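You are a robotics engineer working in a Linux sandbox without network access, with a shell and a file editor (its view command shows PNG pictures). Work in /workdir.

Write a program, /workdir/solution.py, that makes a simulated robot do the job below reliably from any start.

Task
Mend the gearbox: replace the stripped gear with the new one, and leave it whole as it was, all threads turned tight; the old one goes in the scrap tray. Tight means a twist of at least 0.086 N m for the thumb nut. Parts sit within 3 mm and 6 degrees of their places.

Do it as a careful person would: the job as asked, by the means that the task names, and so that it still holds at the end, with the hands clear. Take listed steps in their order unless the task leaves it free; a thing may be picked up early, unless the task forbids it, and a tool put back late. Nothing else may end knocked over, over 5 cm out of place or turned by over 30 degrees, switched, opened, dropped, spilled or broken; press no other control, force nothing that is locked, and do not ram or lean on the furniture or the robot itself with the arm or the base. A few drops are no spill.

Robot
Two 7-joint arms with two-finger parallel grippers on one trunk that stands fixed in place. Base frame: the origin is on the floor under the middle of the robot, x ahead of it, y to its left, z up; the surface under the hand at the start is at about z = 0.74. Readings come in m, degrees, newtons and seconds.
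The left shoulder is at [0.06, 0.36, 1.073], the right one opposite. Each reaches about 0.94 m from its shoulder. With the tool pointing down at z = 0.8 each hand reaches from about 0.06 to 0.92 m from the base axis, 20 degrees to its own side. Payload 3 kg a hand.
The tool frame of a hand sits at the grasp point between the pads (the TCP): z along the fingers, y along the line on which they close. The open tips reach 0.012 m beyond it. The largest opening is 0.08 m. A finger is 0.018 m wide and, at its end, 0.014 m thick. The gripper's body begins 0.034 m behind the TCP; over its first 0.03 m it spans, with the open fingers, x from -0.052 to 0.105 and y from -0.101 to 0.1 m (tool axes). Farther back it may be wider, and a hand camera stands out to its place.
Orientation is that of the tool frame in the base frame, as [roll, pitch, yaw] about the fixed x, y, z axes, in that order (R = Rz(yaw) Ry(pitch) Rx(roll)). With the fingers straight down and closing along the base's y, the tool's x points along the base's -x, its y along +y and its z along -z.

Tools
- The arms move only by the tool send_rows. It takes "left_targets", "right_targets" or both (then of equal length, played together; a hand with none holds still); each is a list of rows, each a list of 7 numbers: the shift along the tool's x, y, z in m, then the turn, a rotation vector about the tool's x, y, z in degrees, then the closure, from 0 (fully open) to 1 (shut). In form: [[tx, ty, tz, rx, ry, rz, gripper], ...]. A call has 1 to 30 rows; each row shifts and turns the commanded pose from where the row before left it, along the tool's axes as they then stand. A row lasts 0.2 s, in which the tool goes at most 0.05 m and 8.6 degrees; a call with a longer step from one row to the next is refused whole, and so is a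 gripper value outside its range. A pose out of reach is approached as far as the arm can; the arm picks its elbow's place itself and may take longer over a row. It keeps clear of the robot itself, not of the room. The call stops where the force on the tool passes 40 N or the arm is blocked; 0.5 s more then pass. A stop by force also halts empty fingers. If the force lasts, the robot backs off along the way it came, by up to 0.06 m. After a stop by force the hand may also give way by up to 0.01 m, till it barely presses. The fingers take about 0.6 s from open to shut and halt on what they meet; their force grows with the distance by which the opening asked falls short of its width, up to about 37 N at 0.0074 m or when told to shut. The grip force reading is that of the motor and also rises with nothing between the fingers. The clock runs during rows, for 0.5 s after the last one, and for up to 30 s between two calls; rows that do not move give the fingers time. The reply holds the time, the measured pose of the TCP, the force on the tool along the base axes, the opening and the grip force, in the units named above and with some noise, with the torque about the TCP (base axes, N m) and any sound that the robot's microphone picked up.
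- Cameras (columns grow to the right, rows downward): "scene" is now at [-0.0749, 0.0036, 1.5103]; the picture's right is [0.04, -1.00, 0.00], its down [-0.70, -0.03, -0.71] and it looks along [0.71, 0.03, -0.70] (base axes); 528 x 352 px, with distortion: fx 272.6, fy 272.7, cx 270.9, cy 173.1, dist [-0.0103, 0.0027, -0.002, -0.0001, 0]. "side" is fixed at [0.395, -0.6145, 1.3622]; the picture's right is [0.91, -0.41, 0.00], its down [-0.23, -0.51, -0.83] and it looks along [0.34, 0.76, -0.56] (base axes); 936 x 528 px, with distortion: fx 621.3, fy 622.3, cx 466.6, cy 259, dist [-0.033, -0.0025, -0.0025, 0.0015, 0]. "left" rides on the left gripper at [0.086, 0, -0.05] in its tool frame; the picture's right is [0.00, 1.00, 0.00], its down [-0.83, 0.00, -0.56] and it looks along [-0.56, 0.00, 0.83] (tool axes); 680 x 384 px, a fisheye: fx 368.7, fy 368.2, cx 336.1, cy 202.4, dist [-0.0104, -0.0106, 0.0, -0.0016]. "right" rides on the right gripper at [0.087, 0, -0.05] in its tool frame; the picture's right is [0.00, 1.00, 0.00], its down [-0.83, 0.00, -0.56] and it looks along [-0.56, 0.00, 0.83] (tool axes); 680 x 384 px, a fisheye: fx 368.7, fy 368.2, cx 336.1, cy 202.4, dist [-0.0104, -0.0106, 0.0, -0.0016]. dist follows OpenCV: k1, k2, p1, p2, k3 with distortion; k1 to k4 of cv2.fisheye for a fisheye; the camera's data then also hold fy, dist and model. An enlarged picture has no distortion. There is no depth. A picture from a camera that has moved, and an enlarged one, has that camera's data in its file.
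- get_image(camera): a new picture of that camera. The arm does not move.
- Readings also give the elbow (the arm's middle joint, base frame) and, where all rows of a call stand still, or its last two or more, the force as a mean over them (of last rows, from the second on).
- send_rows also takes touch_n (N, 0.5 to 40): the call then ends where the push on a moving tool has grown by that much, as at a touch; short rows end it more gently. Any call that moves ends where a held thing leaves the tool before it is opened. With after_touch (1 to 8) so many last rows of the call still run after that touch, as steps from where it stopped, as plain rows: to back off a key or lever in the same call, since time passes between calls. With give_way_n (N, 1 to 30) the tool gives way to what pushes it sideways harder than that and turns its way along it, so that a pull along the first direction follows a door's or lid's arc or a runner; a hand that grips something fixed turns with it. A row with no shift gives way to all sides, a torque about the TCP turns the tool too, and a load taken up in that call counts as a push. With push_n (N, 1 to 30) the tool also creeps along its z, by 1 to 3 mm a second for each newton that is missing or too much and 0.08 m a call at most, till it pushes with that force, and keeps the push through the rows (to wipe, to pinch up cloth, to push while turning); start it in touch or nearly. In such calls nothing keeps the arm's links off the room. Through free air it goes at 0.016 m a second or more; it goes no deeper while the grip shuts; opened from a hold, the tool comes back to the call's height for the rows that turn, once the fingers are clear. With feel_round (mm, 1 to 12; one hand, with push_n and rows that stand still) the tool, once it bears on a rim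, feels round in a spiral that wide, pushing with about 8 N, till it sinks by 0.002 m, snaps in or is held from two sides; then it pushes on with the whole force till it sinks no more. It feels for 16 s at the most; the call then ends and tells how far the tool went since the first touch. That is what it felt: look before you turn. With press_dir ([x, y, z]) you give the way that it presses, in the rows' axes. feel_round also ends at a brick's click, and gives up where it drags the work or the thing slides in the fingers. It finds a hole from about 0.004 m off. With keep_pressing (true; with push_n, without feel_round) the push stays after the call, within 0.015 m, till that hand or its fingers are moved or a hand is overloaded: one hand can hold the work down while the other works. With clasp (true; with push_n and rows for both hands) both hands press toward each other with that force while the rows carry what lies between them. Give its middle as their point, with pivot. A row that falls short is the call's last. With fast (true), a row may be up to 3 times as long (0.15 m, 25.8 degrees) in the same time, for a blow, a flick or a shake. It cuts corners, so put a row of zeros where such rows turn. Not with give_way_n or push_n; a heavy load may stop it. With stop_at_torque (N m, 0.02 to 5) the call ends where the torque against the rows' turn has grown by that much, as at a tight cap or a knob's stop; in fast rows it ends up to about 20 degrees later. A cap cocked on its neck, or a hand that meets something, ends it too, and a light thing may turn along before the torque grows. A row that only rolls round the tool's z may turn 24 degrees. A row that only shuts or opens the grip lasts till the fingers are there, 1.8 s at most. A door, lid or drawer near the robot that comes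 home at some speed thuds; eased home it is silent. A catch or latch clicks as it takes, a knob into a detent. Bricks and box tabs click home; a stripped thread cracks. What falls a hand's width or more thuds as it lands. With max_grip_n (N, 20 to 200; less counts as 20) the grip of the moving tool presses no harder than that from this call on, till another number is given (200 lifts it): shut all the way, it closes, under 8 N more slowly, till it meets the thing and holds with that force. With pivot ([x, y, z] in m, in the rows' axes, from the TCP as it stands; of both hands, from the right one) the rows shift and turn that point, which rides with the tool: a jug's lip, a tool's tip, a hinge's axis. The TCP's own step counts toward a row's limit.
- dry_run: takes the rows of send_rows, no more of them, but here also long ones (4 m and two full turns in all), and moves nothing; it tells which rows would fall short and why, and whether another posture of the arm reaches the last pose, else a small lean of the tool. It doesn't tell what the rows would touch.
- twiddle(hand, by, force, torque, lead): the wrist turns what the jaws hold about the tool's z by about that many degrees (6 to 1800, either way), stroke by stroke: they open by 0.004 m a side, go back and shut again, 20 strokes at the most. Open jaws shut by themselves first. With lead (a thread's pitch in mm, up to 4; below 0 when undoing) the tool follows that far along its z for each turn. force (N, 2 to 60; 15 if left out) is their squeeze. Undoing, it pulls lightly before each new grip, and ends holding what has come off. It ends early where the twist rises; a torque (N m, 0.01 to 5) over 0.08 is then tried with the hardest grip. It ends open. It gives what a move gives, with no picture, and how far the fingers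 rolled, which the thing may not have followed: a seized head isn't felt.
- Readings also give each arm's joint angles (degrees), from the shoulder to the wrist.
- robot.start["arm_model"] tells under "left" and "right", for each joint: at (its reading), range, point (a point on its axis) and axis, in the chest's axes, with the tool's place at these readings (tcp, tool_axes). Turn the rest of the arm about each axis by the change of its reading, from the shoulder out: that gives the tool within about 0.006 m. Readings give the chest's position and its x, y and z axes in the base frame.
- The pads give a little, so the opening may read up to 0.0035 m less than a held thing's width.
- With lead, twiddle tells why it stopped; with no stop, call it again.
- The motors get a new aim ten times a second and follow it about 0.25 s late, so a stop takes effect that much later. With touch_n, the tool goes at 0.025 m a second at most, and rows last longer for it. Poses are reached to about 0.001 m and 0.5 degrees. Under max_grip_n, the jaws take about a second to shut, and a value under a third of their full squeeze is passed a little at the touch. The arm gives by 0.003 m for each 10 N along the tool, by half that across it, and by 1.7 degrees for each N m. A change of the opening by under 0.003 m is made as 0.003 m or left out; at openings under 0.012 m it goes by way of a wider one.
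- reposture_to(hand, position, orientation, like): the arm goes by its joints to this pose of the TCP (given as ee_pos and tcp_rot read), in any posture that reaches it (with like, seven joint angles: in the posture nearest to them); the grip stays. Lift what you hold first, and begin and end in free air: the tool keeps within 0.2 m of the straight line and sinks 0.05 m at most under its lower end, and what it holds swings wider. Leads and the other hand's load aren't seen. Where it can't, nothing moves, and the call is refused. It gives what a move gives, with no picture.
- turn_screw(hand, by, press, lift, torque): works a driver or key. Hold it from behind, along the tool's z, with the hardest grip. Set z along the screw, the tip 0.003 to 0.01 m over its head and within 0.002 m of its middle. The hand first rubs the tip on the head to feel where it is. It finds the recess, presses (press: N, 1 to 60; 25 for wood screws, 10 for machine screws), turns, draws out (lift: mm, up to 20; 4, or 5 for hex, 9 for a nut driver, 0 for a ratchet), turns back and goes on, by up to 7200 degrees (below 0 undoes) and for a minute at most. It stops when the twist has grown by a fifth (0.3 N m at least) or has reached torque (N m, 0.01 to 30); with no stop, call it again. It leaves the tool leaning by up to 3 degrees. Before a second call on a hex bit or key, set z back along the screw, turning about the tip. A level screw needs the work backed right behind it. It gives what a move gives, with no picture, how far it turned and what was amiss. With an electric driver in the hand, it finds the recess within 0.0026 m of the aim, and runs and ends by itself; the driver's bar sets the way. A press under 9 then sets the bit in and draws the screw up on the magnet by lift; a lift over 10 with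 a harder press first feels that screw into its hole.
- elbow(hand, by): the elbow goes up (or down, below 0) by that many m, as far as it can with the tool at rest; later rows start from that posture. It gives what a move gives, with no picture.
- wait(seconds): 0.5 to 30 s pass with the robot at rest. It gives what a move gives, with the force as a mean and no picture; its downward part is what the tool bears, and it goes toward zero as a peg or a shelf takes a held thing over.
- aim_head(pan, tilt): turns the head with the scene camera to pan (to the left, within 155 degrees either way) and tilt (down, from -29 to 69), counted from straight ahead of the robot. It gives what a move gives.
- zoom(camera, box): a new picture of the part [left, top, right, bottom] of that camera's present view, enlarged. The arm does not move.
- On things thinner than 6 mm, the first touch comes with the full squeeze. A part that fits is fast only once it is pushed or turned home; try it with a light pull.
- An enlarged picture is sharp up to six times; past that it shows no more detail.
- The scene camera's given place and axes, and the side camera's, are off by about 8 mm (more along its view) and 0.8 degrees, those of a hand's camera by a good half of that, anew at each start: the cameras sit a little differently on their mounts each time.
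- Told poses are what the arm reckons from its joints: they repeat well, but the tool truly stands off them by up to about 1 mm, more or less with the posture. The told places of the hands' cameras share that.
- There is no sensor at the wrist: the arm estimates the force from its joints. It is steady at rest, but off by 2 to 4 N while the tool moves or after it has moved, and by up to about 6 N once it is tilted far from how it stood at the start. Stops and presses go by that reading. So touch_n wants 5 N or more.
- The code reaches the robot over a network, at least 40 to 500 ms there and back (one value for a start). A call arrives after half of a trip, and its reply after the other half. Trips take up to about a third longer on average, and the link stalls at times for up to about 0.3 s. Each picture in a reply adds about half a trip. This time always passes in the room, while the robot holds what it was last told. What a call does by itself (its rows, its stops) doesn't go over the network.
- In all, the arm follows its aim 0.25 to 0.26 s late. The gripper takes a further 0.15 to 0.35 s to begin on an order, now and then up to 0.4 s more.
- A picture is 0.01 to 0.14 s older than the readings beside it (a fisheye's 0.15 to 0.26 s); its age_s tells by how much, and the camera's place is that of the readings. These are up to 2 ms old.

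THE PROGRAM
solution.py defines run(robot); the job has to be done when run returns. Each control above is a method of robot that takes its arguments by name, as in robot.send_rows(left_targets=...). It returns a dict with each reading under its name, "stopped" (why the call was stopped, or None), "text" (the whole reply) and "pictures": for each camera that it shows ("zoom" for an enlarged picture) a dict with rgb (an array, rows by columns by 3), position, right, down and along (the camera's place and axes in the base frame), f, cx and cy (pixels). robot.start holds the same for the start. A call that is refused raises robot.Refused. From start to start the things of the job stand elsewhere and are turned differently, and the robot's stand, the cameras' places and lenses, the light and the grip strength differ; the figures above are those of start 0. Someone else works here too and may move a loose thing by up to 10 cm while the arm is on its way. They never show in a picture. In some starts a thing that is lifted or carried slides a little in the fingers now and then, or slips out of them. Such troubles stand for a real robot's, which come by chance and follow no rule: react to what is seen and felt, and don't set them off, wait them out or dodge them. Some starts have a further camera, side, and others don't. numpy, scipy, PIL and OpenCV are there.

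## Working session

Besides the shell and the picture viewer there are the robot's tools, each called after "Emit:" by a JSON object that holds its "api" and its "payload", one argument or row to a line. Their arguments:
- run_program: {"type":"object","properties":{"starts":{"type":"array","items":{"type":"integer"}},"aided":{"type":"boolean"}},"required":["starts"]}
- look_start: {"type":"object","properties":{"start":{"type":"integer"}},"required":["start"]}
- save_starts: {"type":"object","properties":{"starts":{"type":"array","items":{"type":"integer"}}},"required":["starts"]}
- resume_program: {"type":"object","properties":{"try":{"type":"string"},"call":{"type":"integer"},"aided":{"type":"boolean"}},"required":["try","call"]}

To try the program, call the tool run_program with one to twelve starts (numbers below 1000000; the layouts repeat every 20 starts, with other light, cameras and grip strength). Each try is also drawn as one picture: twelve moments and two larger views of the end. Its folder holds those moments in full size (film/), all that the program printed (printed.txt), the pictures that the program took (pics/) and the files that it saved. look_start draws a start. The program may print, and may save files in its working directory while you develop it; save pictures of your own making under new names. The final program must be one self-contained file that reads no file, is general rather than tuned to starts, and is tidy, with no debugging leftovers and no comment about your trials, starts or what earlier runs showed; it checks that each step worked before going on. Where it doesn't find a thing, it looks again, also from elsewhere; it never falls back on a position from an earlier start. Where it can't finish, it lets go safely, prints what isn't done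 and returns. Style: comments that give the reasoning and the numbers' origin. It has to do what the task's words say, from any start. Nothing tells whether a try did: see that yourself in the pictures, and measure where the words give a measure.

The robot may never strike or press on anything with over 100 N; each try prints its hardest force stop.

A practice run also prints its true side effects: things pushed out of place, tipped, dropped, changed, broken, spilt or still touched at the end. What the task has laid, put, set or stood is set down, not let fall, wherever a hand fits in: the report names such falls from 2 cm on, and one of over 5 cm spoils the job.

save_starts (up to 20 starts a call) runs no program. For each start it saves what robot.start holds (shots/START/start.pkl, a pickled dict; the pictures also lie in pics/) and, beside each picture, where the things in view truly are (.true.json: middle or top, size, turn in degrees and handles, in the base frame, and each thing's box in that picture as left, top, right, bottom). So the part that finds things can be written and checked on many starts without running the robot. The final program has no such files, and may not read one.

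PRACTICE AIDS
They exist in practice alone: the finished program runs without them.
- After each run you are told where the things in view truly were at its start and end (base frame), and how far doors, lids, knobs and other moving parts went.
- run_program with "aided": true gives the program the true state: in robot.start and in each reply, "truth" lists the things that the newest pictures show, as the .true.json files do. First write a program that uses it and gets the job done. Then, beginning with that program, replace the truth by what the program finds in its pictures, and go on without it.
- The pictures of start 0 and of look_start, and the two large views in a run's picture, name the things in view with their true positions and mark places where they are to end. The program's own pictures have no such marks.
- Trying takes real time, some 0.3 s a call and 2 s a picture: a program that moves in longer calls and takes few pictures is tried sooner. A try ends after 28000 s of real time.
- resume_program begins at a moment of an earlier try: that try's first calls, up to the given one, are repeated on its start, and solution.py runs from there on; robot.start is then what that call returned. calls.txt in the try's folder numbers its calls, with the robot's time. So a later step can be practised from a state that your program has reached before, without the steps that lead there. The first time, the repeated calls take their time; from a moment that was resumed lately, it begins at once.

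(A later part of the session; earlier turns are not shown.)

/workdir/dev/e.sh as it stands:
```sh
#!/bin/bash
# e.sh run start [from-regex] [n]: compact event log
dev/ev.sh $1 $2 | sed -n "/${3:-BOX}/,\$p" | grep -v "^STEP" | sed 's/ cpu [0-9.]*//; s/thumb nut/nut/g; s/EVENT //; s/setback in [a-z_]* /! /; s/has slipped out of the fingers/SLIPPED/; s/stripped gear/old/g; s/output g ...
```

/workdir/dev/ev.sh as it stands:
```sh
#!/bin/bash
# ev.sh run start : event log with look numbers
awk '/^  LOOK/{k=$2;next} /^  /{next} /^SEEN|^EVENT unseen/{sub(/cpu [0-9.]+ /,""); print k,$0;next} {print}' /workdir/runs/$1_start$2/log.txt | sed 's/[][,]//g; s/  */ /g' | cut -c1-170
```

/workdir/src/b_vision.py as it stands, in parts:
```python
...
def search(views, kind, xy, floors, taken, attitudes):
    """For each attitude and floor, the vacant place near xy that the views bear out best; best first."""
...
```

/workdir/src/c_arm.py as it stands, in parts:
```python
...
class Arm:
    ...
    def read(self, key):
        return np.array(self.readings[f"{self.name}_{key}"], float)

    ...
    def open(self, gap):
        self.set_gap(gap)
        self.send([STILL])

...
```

```bash
cd /workdir && grep "^RES" runs/025_start18/log.txt | cut -c1-900 | sed 's/  */ /g'
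```

```text
RES right 0.36 0.15 st 0.59 rel 0 -28: miss 1 J [ 58 24 -2 135 -18 -7 15] 65: miss 100 J [ 57 73 8 27 -6 137 2]
RES right 0.36 0.15 st 0.59 rel 45 -28: miss 1 J [ 28 26 31 128 37 13 -85] 65: miss 1 J [ 71 68 0 57 -33 113 -29]
RES right 0.36 0.15 st 0.59 rel 75 -28: miss 0 J [ 34 27 22 120 33 35 -109] 65: miss 1 J [ 80 52 -5 89 -48 86 -35]
RES right 0.36 0.15 st 0.59 rel 105 -28: miss 0 J [ 5 46 53 110 -12 52 -105] 65: miss 0 J [ 55 43 23 110 -88 80 -30]
RES right 0.36 0.15 st 0.59 rel 135 -28: miss 1 J [ 12 49 51 98 -18 70 -127] 65: miss 0 J [ 45 36 26 126 -119 65 -28]
RES right 0.36 0.15 st 0.59 rel -60 -28: miss 0 J [ 66 24 -4 123 -51 30 107] 65: miss 0 J [31 61 21 75 26 94 40]
RES right 0.45 -0.05 st 0.50 rel 0 -28: miss 1 J [ 21 16 25 150 36 -16 -32] 65: miss 1 J [ 58 62 -28 74 16 115 -13]
RES right 0.45 -0.05 st 0.50 rel 45 -28: miss 1 J [ 72 15 -33 140 80 27 -115] 65: miss 1 J [ 82 58 -37 93 -6 92 -38]
RES right 0.45 -0.05 st 0.50 rel 75 -28: miss 1 J [ 76 19 -42 135 65 46 -132] 65: miss 2 J [105 59 -52 114 -10 64 -51]
RES right 0.45 -0.05 st 0.50 rel 105 -28: miss 1 J [ 78 27 -48 126 54 62 -150] 65: miss 1 J [128 76 -63 134 7 28 -74]
RES right 0.45 -0.05 st 0.50 rel 135 -28: miss 1 J [ 85 37 -56 118 47 75 -172] 65: miss 1 J [ 126 78 -51 142 55 -14 -126]
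RES right 0.45 -0.05 st 0.50 rel -60 -28: miss 1 J [133 81 -78 138 82 49 22] 65: miss 1 J [ 66 64 -54 97 71 119 7]
RES right 0.45 -0.25 st 0.41 rel 0 -28: miss 1 J [116 45 -81 157 116 32 -79] 65: miss 2 J [ 64 64 -55 101 31 110 -31]
RES right 0.45 -0.25 st 0.41 rel 45 -28: miss 1 J [ 116 -9 -98 156 78 11 -120] 65: miss 2 J [ 91 73 -63 115 21 86 -57]
RES right 0.45 -0.25 st 0.41 rel 75 -28: miss 1 J [ 95 31 -84 150 79 59 -142] 65: miss 1 J [113 83 -66 131 28 64 -75]
RES right 0.45 -0.25 st 0.41 rel 105 -28: miss 1 J [ 89 45 -82 142 72 79 -165] 65: miss 1 J [126 85 -60 147 39 33 -92]
RES right 0.45 -0.25 st 0.41 rel 135 -28: miss 1 J [ 86 46 -78 135 59 82 -184] 65: miss 1 J [ 128 90 -46 148 106 3 -157]
RES right 0.45 -0.25 st 0.41 rel -60 -28: miss 1 J [126 81 -78 153 86 50 22] 65: miss 2 J [ 51 57 -56 116 66 114 -2]
RES left 0.42 0.1 st 0.58 rel 0 -28: miss 1 J [ 50 23 -2 136 -16 -8 14] 65: miss 101 J [ 48 71 11 33 -7 136 3]
RES left 0.42 0.1 st 0.58 rel 45 -28: miss 1 J [ 15 26 37 131 32 11 -82] 65: miss 1 J [ 61 65 4 61 -35 112 -27]
RES left 0.42 0.1 st 0.58 rel 75 -28: miss 0 J [ 24 26 24 122 32 34 -108] 65: miss 0 J [ 70 50 -2 91 -50 87 -34]
RES left 0.42 0.1 st 0.58 rel 105 -28: miss 0 J [ 30 30 17 111 22 53 -127] 65: miss 1 J [ 76 40 -9 112 -73 64 -32]
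RES left 0.42 0.1 st 0.58 rel 135 -28: miss 1 J [ 37 34 11 101 13 68 -147] 65: miss 1 J [ 79 34 -16 125 -109 47 -19]
RES left 0.42 0.1 st 0.58 rel -60 -28: miss 1 J [110 38 -53 128 8 19 67] 65: miss 1 J [ 52 60 -20 76 54 107 25]
RES {'stopped': None, 'text': 'left hand would fall short: row 2 (row 2: the arm is stretched; short by 0.78 m and 0.0 degrees; no clear posture reaches the last pose from here)', 'left hand would fall short': 'row 2 (row 2: the arm is stretched; short by 0.78 m and 0.0 degrees; no clear posture reaches the last pose from here)', 'truth': [{'name': 'new gear', 'centre': [0.702, 0.193, 0.754], 'size': [0.037, 0.037, 0.028], 'yaw': 137.0, 'tilt': 0, 'foot_top_z': [0.74, 0.768]}, {'name': 'gearbox cover', 'centre': [0.742, 0.004, 0.829], 'size': [0.124, 0.056, 0.034], 'yaw': -90.0, 'tilt': 0, 'foot_top_z': [0.812, 0.846]}, {'name': 'thumb nut', 'centre': [0.742, 0.057, 0.852], 'size': [0.018, 0.018, 0.012], 'yaw': -90.0, 'tilt': 0, 'foot_top_z': [0.846, 0.858]}, {'name': 'thumb nut', 'centre': [0.742, -0.049, 0.852], 'size': [0.018, 0.018, 0.012], 'yaw': -90.0, 'tilt': 0, 'foot_top_z': [0.8
```

```bash
cd /workdir && python - <<'EOF'
import glob,re,math
import numpy as np
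R=[]
for f in sorted(glob.glob('runs/0[12][0-9]_start*/log.txt')):
    if int(f[5:8])<19: continue
    L=open(f).read().split('\n')
    for i,l in enumerate(L):
        m=re.match(r'GRIP (.*?) yaw (\S+) lean (\S+) at \[\s*(\S+)\s+(\S+)\s+(\S+)\]',l)
        if m and i+4<len(L):
            yaw,lean=float(m.group(2)),float(m.group(3)); p=np.array([float(m.group(k)) for k in(4,5)])/1000
            a=re.search(r'send (\w)',L[i+1]); 
            if not a: continue
            sh=np.array([.06,.36 if a.group(1)=='l' else -.36]); w=p+.21*math.sin(math.radians(lean))*np.array([math.cos(math.radians(yaw)),math.sin(math.radians(yaw))])
            d=np.linalg.norm(w-sh)-np.linalg.norm(p-sh); short=any('out of reach' in q for q in L[i+1:i+5])
            J=[re.search(r'J \[(.*?)\]',q).group(1).replace(',','') for q in L[i+1:i+5] if 'J [' in q][-1]
            if short or abs(d)>.125: R.append((round(d,3),round(np.linalg.norm(p-sh),2),lean,'SHORT' if short else '',J,f[5:16]))
for r in sorted(set(R)): print(*r)
EOF
```

```text
-0.159 0.58 53.0  26 35 7 124 -153 35 -16 020_start41
-0.159 0.58 53.0  33 35 1 125 -154 34 -12 020_start41
-0.141 0.6 42.0  -5 42 26 115 -156 16 -42 020_start57
-0.14 0.6 42.0  -15 46 36 117 -148 22 -55 020_start57
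-0.14 0.66 53.0  32 38 14 111 -93 36 -54 024_start64
-0.139 0.58 53.0  9 30 22 126 -117 30 -45 024_start64
-0.138 0.6 53.0  -8 46 37 123 -136 52 -39 020_start57
-0.138 0.6 53.0  18 38 12 121 -131 41 -27 020_start57
-0.138 0.6 53.0  4 41 25 121 -133 46 -33 020_start57
-0.136 0.56 53.0  -82 -73 126 136 3 -31 -103 022_start41
-0.136 0.63 53.0  10 29 25 121 -120 38 -44 019_start33
-0.135 0.75 42.0 SHORT 21 64 13 50 -15 78 -8 020_start58
-0.134 0.57 53.0  37 36 0 125 -132 38 -18 020_start41
-0.134 0.62 42.0  14 41 5 110 -141 17 -31 019_start31
0.125 0.64 42.0 SHORT 18 68 10 55 8 94 24 024_start64
```

```bash
cd /workdir && cat runs/024_start*/log.txt | grep -o "\]  [a-z][^/]*" | sed 's/[-0-9.]\+/N/g' | cut -c1-150 | sort | uniq -c | sort -rn | head; dev/e.sh 024 64 "slip old" 22; dev/e.sh 024 63 "slip spacer" 8
```

```text
     19 ]  left hand out of reach, approached as far as the arm can: row N (row N: joint N at its end (N is at the shoulder); short by N m and N degrees)
     10 ]  left hand out of reach, approached as far as the arm can: row N (row N: joint N, N at its end (N is at the shoulder); short by N m and N degrees)
      9 ]  heard: thud
      5 ]  right hand out of reach, approached as far as the arm can: row N (row N: joint N, N at its end (N is at the shoulder); short by N m and N degrees)
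      4 ]  right hand out of reach, approached as far as the arm can: row N (row N: joint N at its end (N is at the shoulder); short by N m and N degrees)
      1 ]  left hand out of reach, approached as far as the arm can: row N (row N: the arm is stretched; short by N m and N degrees)
STRESS slip spacer out d 0.000
! the spacer SLIPPED
k010 spacer left 594 -17.5 842 h-1 t29 s0.88 T 0.594 -0.017 0.843 y-90 t29
GRIP spacer yaw -35 lean 10 at 591 -15 850 release -4 room 6.1
DOWN 0.5367 0.2632 0.9106 (-4 np.float64(0.001844280141370223))
k011 spacer left 539 261 745 h0 t0 s0.95 T 0.538 0.262 0.745 y-55 t0
k012 out left 593 -17.7 823 h0 t0 s0.76 T 0.592 -0.017 0.823 y-90 t0
k013 old left 593 12.5 819 h0 t0 s0.69 T 0.592 0.013 0.819 y-90 t0
```

```bash
cd /workdir && cat mk.sh && wc -l src/*.py && cat src/a_head.py && cat src/c_arm.py
```

```text
#!/bin/bash
# ./mk.sh -> final build; ./mk.sh dev [extra.py] -> with logging hook
cd /workdir; cat src/a_head.py src/b_vision.py src/c_arm.py src/d_job.py > solution.py
if [ -n "$1" ]; then cat dev/hook.py $2 >> solution.py; fi
python -m py_compile solution.py
  253 src/a_head.py
   61 src/a_head_old.py
  236 src/aided1.py
  285 src/b_vision.py
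  267 src/c_arm.py
  131 src/c_arm_old.py
  670 src/d_job.py
   36 src/plan.py
 1939 total
"""Mend the gearbox: take it apart, swap the stripped gear for the new one, put it together.

The head camera tells roughly where things are. Before a part is gripped, a hand camera looks at
it from two opposite sides and its known outline is fitted to both pictures. Parts are set down
by touch, and each one that is put on is pressed with the fingertips to check its height. After a
setback the part is looked for afresh, and the step goes on from where it really lies.

Lengths are in m and angles in degrees. Sizes and heights are those of the gearbox's parts.
"""
import math
from dataclasses import dataclass, field, replace
from functools import cached_property
from itertools import product

import cv2
import numpy as np
from scipy import ndimage
from scipy.optimize import least_squares, minimize
from scipy.spatial.transform import Rotation

TABLE_Z = 0.74      # as stated; a touch on the cover corrects it
UP = np.array([0.0, 0.0, 1.0])
TIP = 0.012         # how far the fingertips reach past the TCP
STUD_SPAN = 0.053   # from the gearbox's middle to each stud
STUD_TOP = 0.120    # over the table; nothing on the gearbox is higher
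PITCH = 0.0008      # of the M5 studs
THREAD = 0.005      # how far a nut is screwed down after it has dropped over its stud
TRAVEL = 0.17       # TCP over the table: a gear that hangs 0.035 below it still clears the studs
LOOK = 0.16         # TCP over a part's top: the camera then sees 0.07 all round it
SPAN = 0.05         # how far from the expected place a close look searches
NEAR = 0.34         # from the shoulder, fingers down; the elbow is fully bent at about 0.3
REACH = 0.775       # and the arm is straight at about 0.8
LEANS = (0, -14, -28, 10, 20, 30, 42, 53)   # beyond these, camera or body are lower than the tips
STROKE = 264        # one turn of a nut by the wrist: 11 rows of 24, within the joint's range
GRIP_N = 30
TIGHT_NM = 0.16     # the 0.086 asked for, with room for the noise of the wrist's torque
ROUNDS = 12         # attempts at one step; standing a tipped part up takes three or four

# Hue from and to, least and most saturation, once the table is balanced to grey. The bands are
# wide enough for yellow in the shade, which turns orange, and for blue under a lamp's glare.
COLOURS = {"red": (-14, 14, 0.3, 1), "brown": (18, 38, 0.4, 1), "brass": (30, 64, 0.35, 1),
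           "yellow": (20, 58, 0.55, 1), "blue": (205, 260, 0.2, 1),
           "white": (-60, 300, 0, 0.25), "dark": (-60, 300, 0, 0.25)}


class Setback(Exception):
    """A step did not work; it may be tried again."""


class Stuck(Exception):
    """The job cannot be finished."""


def unit(angle):
    return np.array([math.cos(math.radians(angle)), math.sin(math.radians(angle))])


def bearing(offset):
    return math.degrees(math.atan2(offset[1], offset[0]))


def distance(a, b):
    """Between places, as seen from above."""
    return np.linalg.norm(np.asarray(a)[..., :2] - np.asarray(b)[..., :2], axis=-1)


def raised(place, z):
    return np.array([*place[:2], z])


def nearest(angle, to, period=360):
    """The angle, give or take whole periods, that is nearest to another."""
    return to + (angle - to + period / 2) % period - period / 2


def turned(heading, tilt=0.0):
    """Axes whose z is tipped by tilt toward the heading."""
    return Rotation.from_euler("ZY", [heading, tilt], degrees=True).as_matrix()


def spun(vector):
    return Rotation.from_rotvec(vector, degrees=True).as_matrix()


def tool_axes(yaw, lean=0.0):
    """Fingers down. At yaw 0 the camera is on the robot's side; a lean above 0 raises it."""
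    return turned(yaw, 180 + lean)


def ring(radius, middle, count):
    """Points of a level circle, and its directions there."""
    angles = np.linspace(0, 2 * np.pi, count, endpoint=False) + np.pi / count
    out = np.column_stack([np.cos(angles), np.sin(angles), 0 * angles])
    return radius * out + middle, np.cross(UP, out)


def line(start, end, count):
    direction = np.subtract(end, start) / math.dist(start, end)
    return np.linspace(start, end, count), np.tile(direction, (count, 1))


def outline(radius, z, stretch):
    """Points and directions round a drum; round an oblong, its straight sides too."""
    points, directions = ring(radius, [0, 0, z], 24 if any(stretch) else round(12 + 2500 * radius))
    edges = [(points + np.sign(points) * [*stretch, 0], directions)]
    if any(stretch):
        x, y = stretch
        for side in (-1, 1):
            edges += [line([-x, side * (y + radius), z], [x, side * (y + radius), z], 24),
                      line([side * (x + radius), -y, z], [side * (x + radius), y, z], 12)]
    return [np.vstack(part) for part in zip(*edges)]


@dataclass(frozen=True)
class Kind:
    colour: str
    drums: tuple    # cylinders from the foot up: (from, to, radius, toothed)
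    bore: float     # radius
    width: float    # between the fingers
    grip: float     # TCP over the foot: tips clear of the floor, or of the gear's disc
    seat: float     # foot over the table when in place
    entry: float    # foot over the table when the part meets its shaft or stud
    doubt: tuple    # a fit that scores below is false, above it is sure; teeth score lower
    stretch: tuple = (0, 0)     # half of the straight sides that make a drum an oblong

    @property
    def height(self):
        return self.drums[-1][1]

    @property
    def toothed(self):
        return self.drums[0][3]

    @cached_property
    def hull(self):
        """Points round both ends of each drum, from the part's middle."""
        return np.vstack([outline(radius, z - self.height / 2, self.stretch)[0]
                          for *ends, radius, _ in self.drums for z in ends])

    @property
    def radius(self):
        return distance(self.hull, 0 * UP).max()

    def depth(self, axes):
        """How far the lowest point is under the middle."""
        return -(self.hull @ axes[2]).min()

    @cached_property
    def balance(self):
        """The centre of mass over the floor, for each whole degree of tilt."""
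        masses = [(high - low) * radius ** 2 for low, high, radius, _ in self.drums]
        centre = np.average([(low + high - self.height) / 2 for low, high, *_ in self.drums], weights=masses)
        return [self.depth(turned(0, tilt)) + centre * unit(tilt)[0] for tilt in range(181)]

    def settled(self, tilt):
        """The tilt at which the part comes to rest when it is let go: it rolls downhill."""
        lower = min(tilt, max(tilt - 1, 0), min(tilt + 1, 180), key=lambda tilt: self.balance[tilt])
        return tilt if lower == tilt else self.settled(lower)


KNOB = ((0, 0.002, 0.006, False), (0.002, 0.012, 0.0098, False))
SHELL = ((0, 0.034, 0.010, False),)
SLEEVE = ((0, 0.010, 0.0068, False),)
WHEEL = ((0, 0.008, 0.0212, True), (0.008, 0.017, 0.0078, False))
IDLER = ((0, 0.010, 0.0189, True), (0.010, 0.018, 0.0082, True), (0.018, 0.028, 0.0066, False))
NUT = Kind("red", KNOB, 0.003, 0.0185, 0.0145, 0.106, 0.120, (0.57, 0.74))
COVER = Kind("blue", SHELL, 0.003, 0.0555, 0.026, 0.072, 0.089, (0.55, 0.75), (0.052, 0.018))
SPACER = Kind("brass", SLEEVE, 0.0037, 0.0127, 0.014, 0.092, 0.102, (0.55, 0.76))
OUTPUT = Kind("dark", WHEEL, 0.0033, 0.0146, 0.022, 0.075, 0.102, (0.58, 0.66))
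OLD = Kind("brown", IDLER, 0.0027, 0.0136, 0.029, 0.065, 0.093, (0.5, 0.6))
NEW = Kind("white", IDLER, 0.0027, 0.0136, 0.029, 0.065, 0.093, (0.56, 0.65))

# The fixed pieces of the gearbox: middle along it, half length, half width, foot and top.
PLATE = (0, 0.084, 0.042, 0, 0.006)
LEGS = [(along, 0.004, 0.022, 0, 0.06) for along in (-0.058, 0.058)]
MOTOR = (0, 0.054, 0.016, 0.02, 0.06)
HOUSING = (0, 0.063, 0.03, 0.06, COVER.seat)


@dataclass
class Pose:
    middle: np.ndarray
    axes: np.ndarray = field(default_factory=lambda: np.eye(3))
    score: float = 0.0      # how well the pictures bear its edges out, up to 1
    weight: float = 0.0     # the same summed over the edges, so that explaining more counts
    scale: float = 1.0      # how much larger it looks than it should

    @property
    def heading(self):
        return bearing(self.axes[:, 1]) - 90

    @property
    def tilt(self):
        return math.degrees(math.acos(np.clip(self.axes[2, 2], -1, 1)))

    @property
    def upright(self):
        return self.tilt < 6

    def flipped(self):
        return Pose(self.middle, self.axes * [1, -1, -1], self.score)


@dataclass
class Block:
    """Room that is taken: a box, widened by a radius round its upright edges."""
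    middle: np.ndarray
    axes: np.ndarray
    half: tuple
    radius: float = 0.0

    def gap(self, points):
        """How far each point is outside; below 0 is inside."""
        over = np.abs((points - self.middle) @ self.axes) - self.half
        aside = distance(np.maximum(over, 0), 0 * UP) + np.minimum(over[..., :2].max(-1), 0)
        return np.maximum(aside - self.radius, over[..., 2])


def gaps(points, blocks):
    """How near the points come to each block."""
    return np.array([block.gap(points).min() for block in blocks])


def vacant(middles, blocks):
    """Whether a part's middle can be there; the smallest part is 0.01 high."""
    free = np.ones(middles.shape[:-1], bool)
    for block in blocks:
        free &= block.gap(middles) > 0.003
    return free


@dataclass(eq=False)
class Part:
    name: str
    kind: Kind
    pose: Pose = None       # where it was last seen or left
    seat: Pose = None       # its place in the gearbox
    fallen: bool = False    # it left the fingers at that pose and has not been seen since
    failed_grips: list = field(default_factory=list)

    @property
    def foot(self):
        return self.pose.middle[2] - self.kind.depth(self.pose.axes)

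    @property
    def on_axis(self):
        """Whether it is over or on its own shaft or stud."""
        return self.pose.upright and distance(self.pose.middle, self.seat.middle) < 0.004

    def blocks(self):
        kind, pose = self.kind, self.pose
        return [Block(pose.middle + (low + high - kind.height) / 2 * pose.axes[:, 2], pose.axes,
                      (*kind.stretch, (high - low) / 2), radius) for low, high, radius, _ in kind.drums]


# Moving


STILL = [0.0] * 6


class Arm:
    """One arm. Rows count from the commanded pose, so that pose is kept track of here."""

    def __init__(self, robot, readings, name):
        self.robot, self.readings, self.name = robot, readings, name
        self.side = 1 if name == "right" else -1
        self.shoulder = np.array([0.06, -0.36 * self.side])
        self.held = None            # the part in the fingers
        self.camera_error = None    # in tool axes, once measured
        self.rest_joints = None
        self.closure = 0.0
        self.resync()

    def read(self, key):
        return np.array(self.readings[f"{self.name}_{key}"], float)

    @property
    def pos(self):
        return self.read("ee_pos")

    @property
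    def axes(self):
        return Rotation.from_euler("xyz", self.read("tcp_rot"), degrees=True).as_matrix()

    @property
    def opening(self):
        return float(self.read("opening"))

    def stretch(self, place):
        return distance(place, self.shoulder)

    def shortfall(self, place):
        """By how much the place is too near or too far for the upright hand."""
        return max(0, NEAR - self.stretch(place), self.stretch(place) - REACH)

    def middle_yaw(self, place):
        """Mid-range of the wrist joint (-209 to 119) over the place; 139 either way is safe."""
        return bearing(place[:2] - self.shoulder) + 45 * self.side

    def strain(self, place, yaw, lean):
        """By how much a pose is beyond the wrist, 0.21 up the hand, which bends outward by 35."""
        wrist = place - 0.21 * tool_axes(yaw, lean)[:, 2]
        return (max(0, self.shortfall(wrist) - 0.01) + (abs(yaw - self.middle_yaw(wrist)) > 139)
                + max(0, self.stretch(wrist) - self.stretch(place) - 0.12))

    def resync(self):
        self.aim, self.aim_axes = self.pos, self.axes

    def aim_angles(self):
        yaw = bearing(self.aim_axes[:, 1]) - 90
        return nearest(yaw, self.middle_yaw(self.aim)), math.degrees(math.asin(self.aim_axes[2, 0]))

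    def call(self, tool, **args):
        try:
            reply = getattr(self.robot, tool)(**args)
        except self.robot.Refused as why:
            self.resync()
            raise Setback(f"{tool} was refused: {why}") from why
        self.readings.update(reply)
        return reply

    def send(self, rows, **options):
        """Play rows of shift, turn and, if given, closure. Return why they were stopped, or None."""
        # The robot rounds to 0.1 mm and 0.1 degree. Rounding the running sums keeps that from
        # adding up, which matters for a thread's lead of 0.05 mm a row.
        grain = np.array([0.0001] * 3 + [0.1] * 3)
        steps = np.diff(np.round(np.cumsum([STILL] + [row[:6] for row in rows], 0) / grain), axis=0) * grain
        for first in range(0, len(rows), 30):
            batch, before = [], self.aim
            for row, step in zip(rows[first:first + 30], steps[first:]):
                self.closure = row[6] if len(row) > 6 else self.closure
                batch.append([*step.round(4).tolist(), float(self.closure)])
                self.aim = self.aim + self.aim_axes @ step[:3]
                self.aim_axes = self.aim_axes @ spun(step[3:])
            stop = self.call("send_rows", **{f"{self.name}_targets": batch}, **options)["stopped"]
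            # The pads' give takes up to 0.0035 off the narrowest width at which a part is held.
            lost = self.held and (self.opening < min(self.held.kind.width, self.held.kind.height) - 0.004
                                  or "left the tool" in (stop or ""))
            if stop and "touch_n" in options and not lost:
                way = self.aim - before     # touches are only sought along straight lines
                self.aim = before + way * ((self.pos - before) @ way) / (way @ way + 1e-12)
            elif stop:
                self.resync()
            elif "push_n" in options:
                self.aim[2] = self.pos[2] - 0.0003 * options["push_n"]  # the arm's give
            if lost:
                part, self.held = self.held, None
                part.pose, part.fallen = Pose(self.pos, part.pose.axes), True
                raise Setback(f"the {part.name} has slipped out of the fingers")
            if stop:
                return stop
        return None

    def must(self, rows, **options):
        """Play rows that nothing should stop."""
        stop = self.send(rows, **options)
        if stop:
            raise Setback(f"the {self.name} arm was stopped: {stop}")

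    def path(self, places, step, yaw=None, lean=None):
        """Rows along straight legs through the places; the first leg also takes the turn."""
        yaw0, lean0 = self.aim_angles()
        yaw, lean = yaw0 if yaw is None else yaw, lean0 if lean is None else lean
        rest = Rotation.from_matrix(tool_axes(yaw0, lean0).T @ self.aim_axes).as_rotvec(degrees=True)
        turn = math.hypot(yaw - yaw0, lean - lean0) + np.linalg.norm(rest)
        rows, here, axes = [], self.aim, self.aim_axes
        for place in places:
            shift = np.asarray(place, float) - here
            count = max(1, math.ceil(np.linalg.norm(shift) / step), math.ceil(turn / 8.3))
            for share in np.arange(1, count + 1) / count:
                left = 1 - share if turn else 0.0
                after = tool_axes(yaw + left * (yaw0 - yaw), lean + left * (lean0 - lean)) @ spun(left * rest)
                rows.append([*axes.T @ shift / count,
                             *Rotation.from_matrix(axes.T @ after).as_rotvec(degrees=True)])
                axes = after
            here, turn = here + shift, 0.0
        return rows

    def move(self, *places, yaw=None, lean=None):
        """Go through free air, more slowly with a part in the fingers."""
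        self.must(self.path(places, 0.025 if self.held else 0.04, yaw, lean))
        if np.linalg.norm(self.pos - self.aim) > 0.003:
            self.resync()

    def rest(self):
        """Go aside, always in the same posture: left to itself the elbow wanders into the view."""
        self.move([0.3, -0.65 * self.side, 1.08], yaw=0, lean=0)
        joints = self.read("joint angles")
        if self.rest_joints is None:
            self.rest_joints = joints
        elif np.abs(joints - self.rest_joints).max() > 10:
            self.call("reposture_to", hand=self.name, position=self.pos.tolist(),
                      orientation=self.read("tcp_rot").tolist(), like=self.rest_joints.tolist())
            self.resync()

    def feel(self, place, force=6, expected=None):
        """Feel the way straight to the place. Return whether something is in the way.

        The force is only estimated, so a stop counts as a touch at the height at which one is
        expected, or when the hand gets no further at the next go.
        """
        for _ in range(8):
            before = self.pos
            if not self.send(self.path([place], 0.004), touch_n=force):
                return False
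            if math.dist(before, self.pos) < 0.0008 or (expected and abs(self.pos[2] - expected) < 0.0015):
                break
        return True

    def roll(self, yaw):
        """Rows that turn the upright hand on the spot; such rows may take 24 degrees each."""
        turn = self.aim_angles()[0] - yaw
        count = math.ceil(abs(turn) / 23.8)
        return [[0, 0, 0, 0, 0, turn / count] for _ in range(count)]

    def set_gap(self, gap):
        """Have the fingers take this opening with the next rows."""
        self.held, self.closure = None, float(np.clip(1 - gap / 0.08, 0, 1))

    def open(self, gap):
        self.set_gap(gap)
        self.send([STILL])

    def take(self, part, least, most):
        """Shut the fingers. Return whether, by their opening, they have the part."""
        self.send([[*STILL, 1]], max_grip_n=GRIP_N)
        if least < self.opening < most:
            self.held = part
        return self.held is part

    def view(self, target, half):
        """An enlarged picture of what lies within about `half` of the target."""
        camera = self.robot.start["pictures"][self.name]
        # The camera sits at (0.087, 0, -0.05) in the tool frame and is a fisheye: an angle off
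        # its axis is a distance from the picture's centre.
        offset = self.axes.T @ (target - self.pos) - [0.087, 0, -0.05]
        *aside, ahead = np.array([[0, 1, 0], [-0.83, 0, -0.56], [-0.56, 0, 0.83]]) @ offset
        centre = [camera["cx"], camera["cy"]] + (camera["f"] * math.atan2(math.hypot(*aside), ahead)
                                                 * unit(bearing(aside)))
        size = np.array(camera["rgb"].shape[1::-1])
        radius = int(min(camera["f"] * half / np.linalg.norm(offset), size.min() // 2))
        column, row = (int(value) for value in np.clip(centre, radius, size - radius))
        reply = self.call("zoom", camera=self.name,
                          box=[column - radius, row - radius, column + radius, row + radius])
        return Closeup(reply["pictures"]["zoom"], self.axes, self.camera_error)


def hand_outline(gap):
    """Points on the hand, in tool axes: fingers, body, the box and the camera on it, and wrist."""
    points = [(x, side * (gap / 2 + y), z) for x in (-0.009, 0, 0.009) for side in (-1, 1)
              for y, z in ((0, TIP), (0.007, TIP), (0.014, TIP), (0.014, -0.006), (0.026, -0.022))]
    points += [(x, y, z) for y in np.linspace(-0.1, 0.1, 21)
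               for x, z in ((-0.019, -0.034), (0, -0.034), (0.019, -0.034), (-0.03, -0.09), (0.03, -0.09))]
    points += [(x, y, z) for y in (-0.016, -0.005, 0.005, 0.016)
               for x, z in ((-0.03, -0.046), (-0.041, -0.046), (-0.052, -0.046), (-0.052, -0.081))]
    points += [(x, y, z) for y in (-0.012, -0.004, 0.004, 0.012)
               for x, z in ((0.109, -0.069), (0.102, -0.06), (0.095, -0.05), (0.084, -0.056),
                            (0.073, -0.062), (0.06, -0.078), (0.045, -0.085))]
    return np.vstack([points, ring(0.055, [0, 0, -0.14], 12)[0], ring(0.06, [0, 0, -0.2], 12)[0]])


def hand_depth(lean):
    """How far the hand's lowest point is under the TCP: a fingertip, the box or the camera."""
    sin, cos = math.sin(math.radians(lean)), math.cos(math.radians(lean))
    return max(z * cos - x * sin for x, z in ((-0.009, TIP), (0.009, TIP), (-0.052, -0.046), (0.095, -0.05)))


@dataclass
class Grip:
    """A way to hold a part that lies at a pose."""
    kind: Kind
    pose: Pose
    place: np.ndarray       # of the TCP
    yaw: float
    lean: float
    width: float            # of the part, between the fingers
    play: float = 0.021     # by how much the fingers are wider open than that
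    slanted: bool = False   # the hand comes and goes along its fingers rather than vertically

    @property
    def way_out(self):
        return -tool_axes(self.yaw, self.lean)[:, 2] if self.slanted else UP

    @property
    def plain(self):
        """Whether hand and part are upright and in line, as they have to be to put it on."""
        return self.pose.upright and not self.lean and distance(self.place, self.pose.middle) < 0.003

    def held(self, yaw, lean):
        """The part's pose, counted from the TCP, when the hand has these angles."""
        turn = tool_axes(yaw, lean) @ tool_axes(self.yaw, self.lean).T
        return Pose(turn @ (self.pose.middle - self.place), turn @ self.pose.axes)

    def height(self, lean):
        """The TCP over the floor when the part touches it."""
        held = self.held(self.yaw, lean)
        return self.kind.depth(held.axes) - held.middle[2]

    def release(self):
        """The lean at which to let the part go, and a cost for its fall and the tilt that stays.

        Beyond 53 degrees the hand meets the floor before a small part does. A part that is upside
        down cannot be turned up at one go, and is first stood on its side or end.
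        """
        def cost(lean):
            tilt, balance = round(self.held(self.yaw, lean).tilt), self.kind.balance
            rest = self.kind.settled(min(tilt + 8, 180))    # 8 degrees to spare
            fall = abs(balance[tilt] - balance[rest]) + max(0, hand_depth(lean) - self.height(lean))
            return fall + rest / 2000

        lean = min((self.lean, *range(-28, 66, 3)), key=cost)
        return lean, cost(lean)

    def sweep(self):
        """Points that the hand passes through on its way to the part."""
        steps = [back * self.way_out + up * UP for back, up in
                 ((0, 0), (0.015, 0), (0.03, 0), (0.05, 0), (0.05, 0.025), (0.05, 0.05), (0.05, 0.08))]
        hand = hand_outline(self.width + self.play) @ tool_axes(self.yaw, self.lean).T
        return self.place + hand + np.array(steps)[:, None]
```

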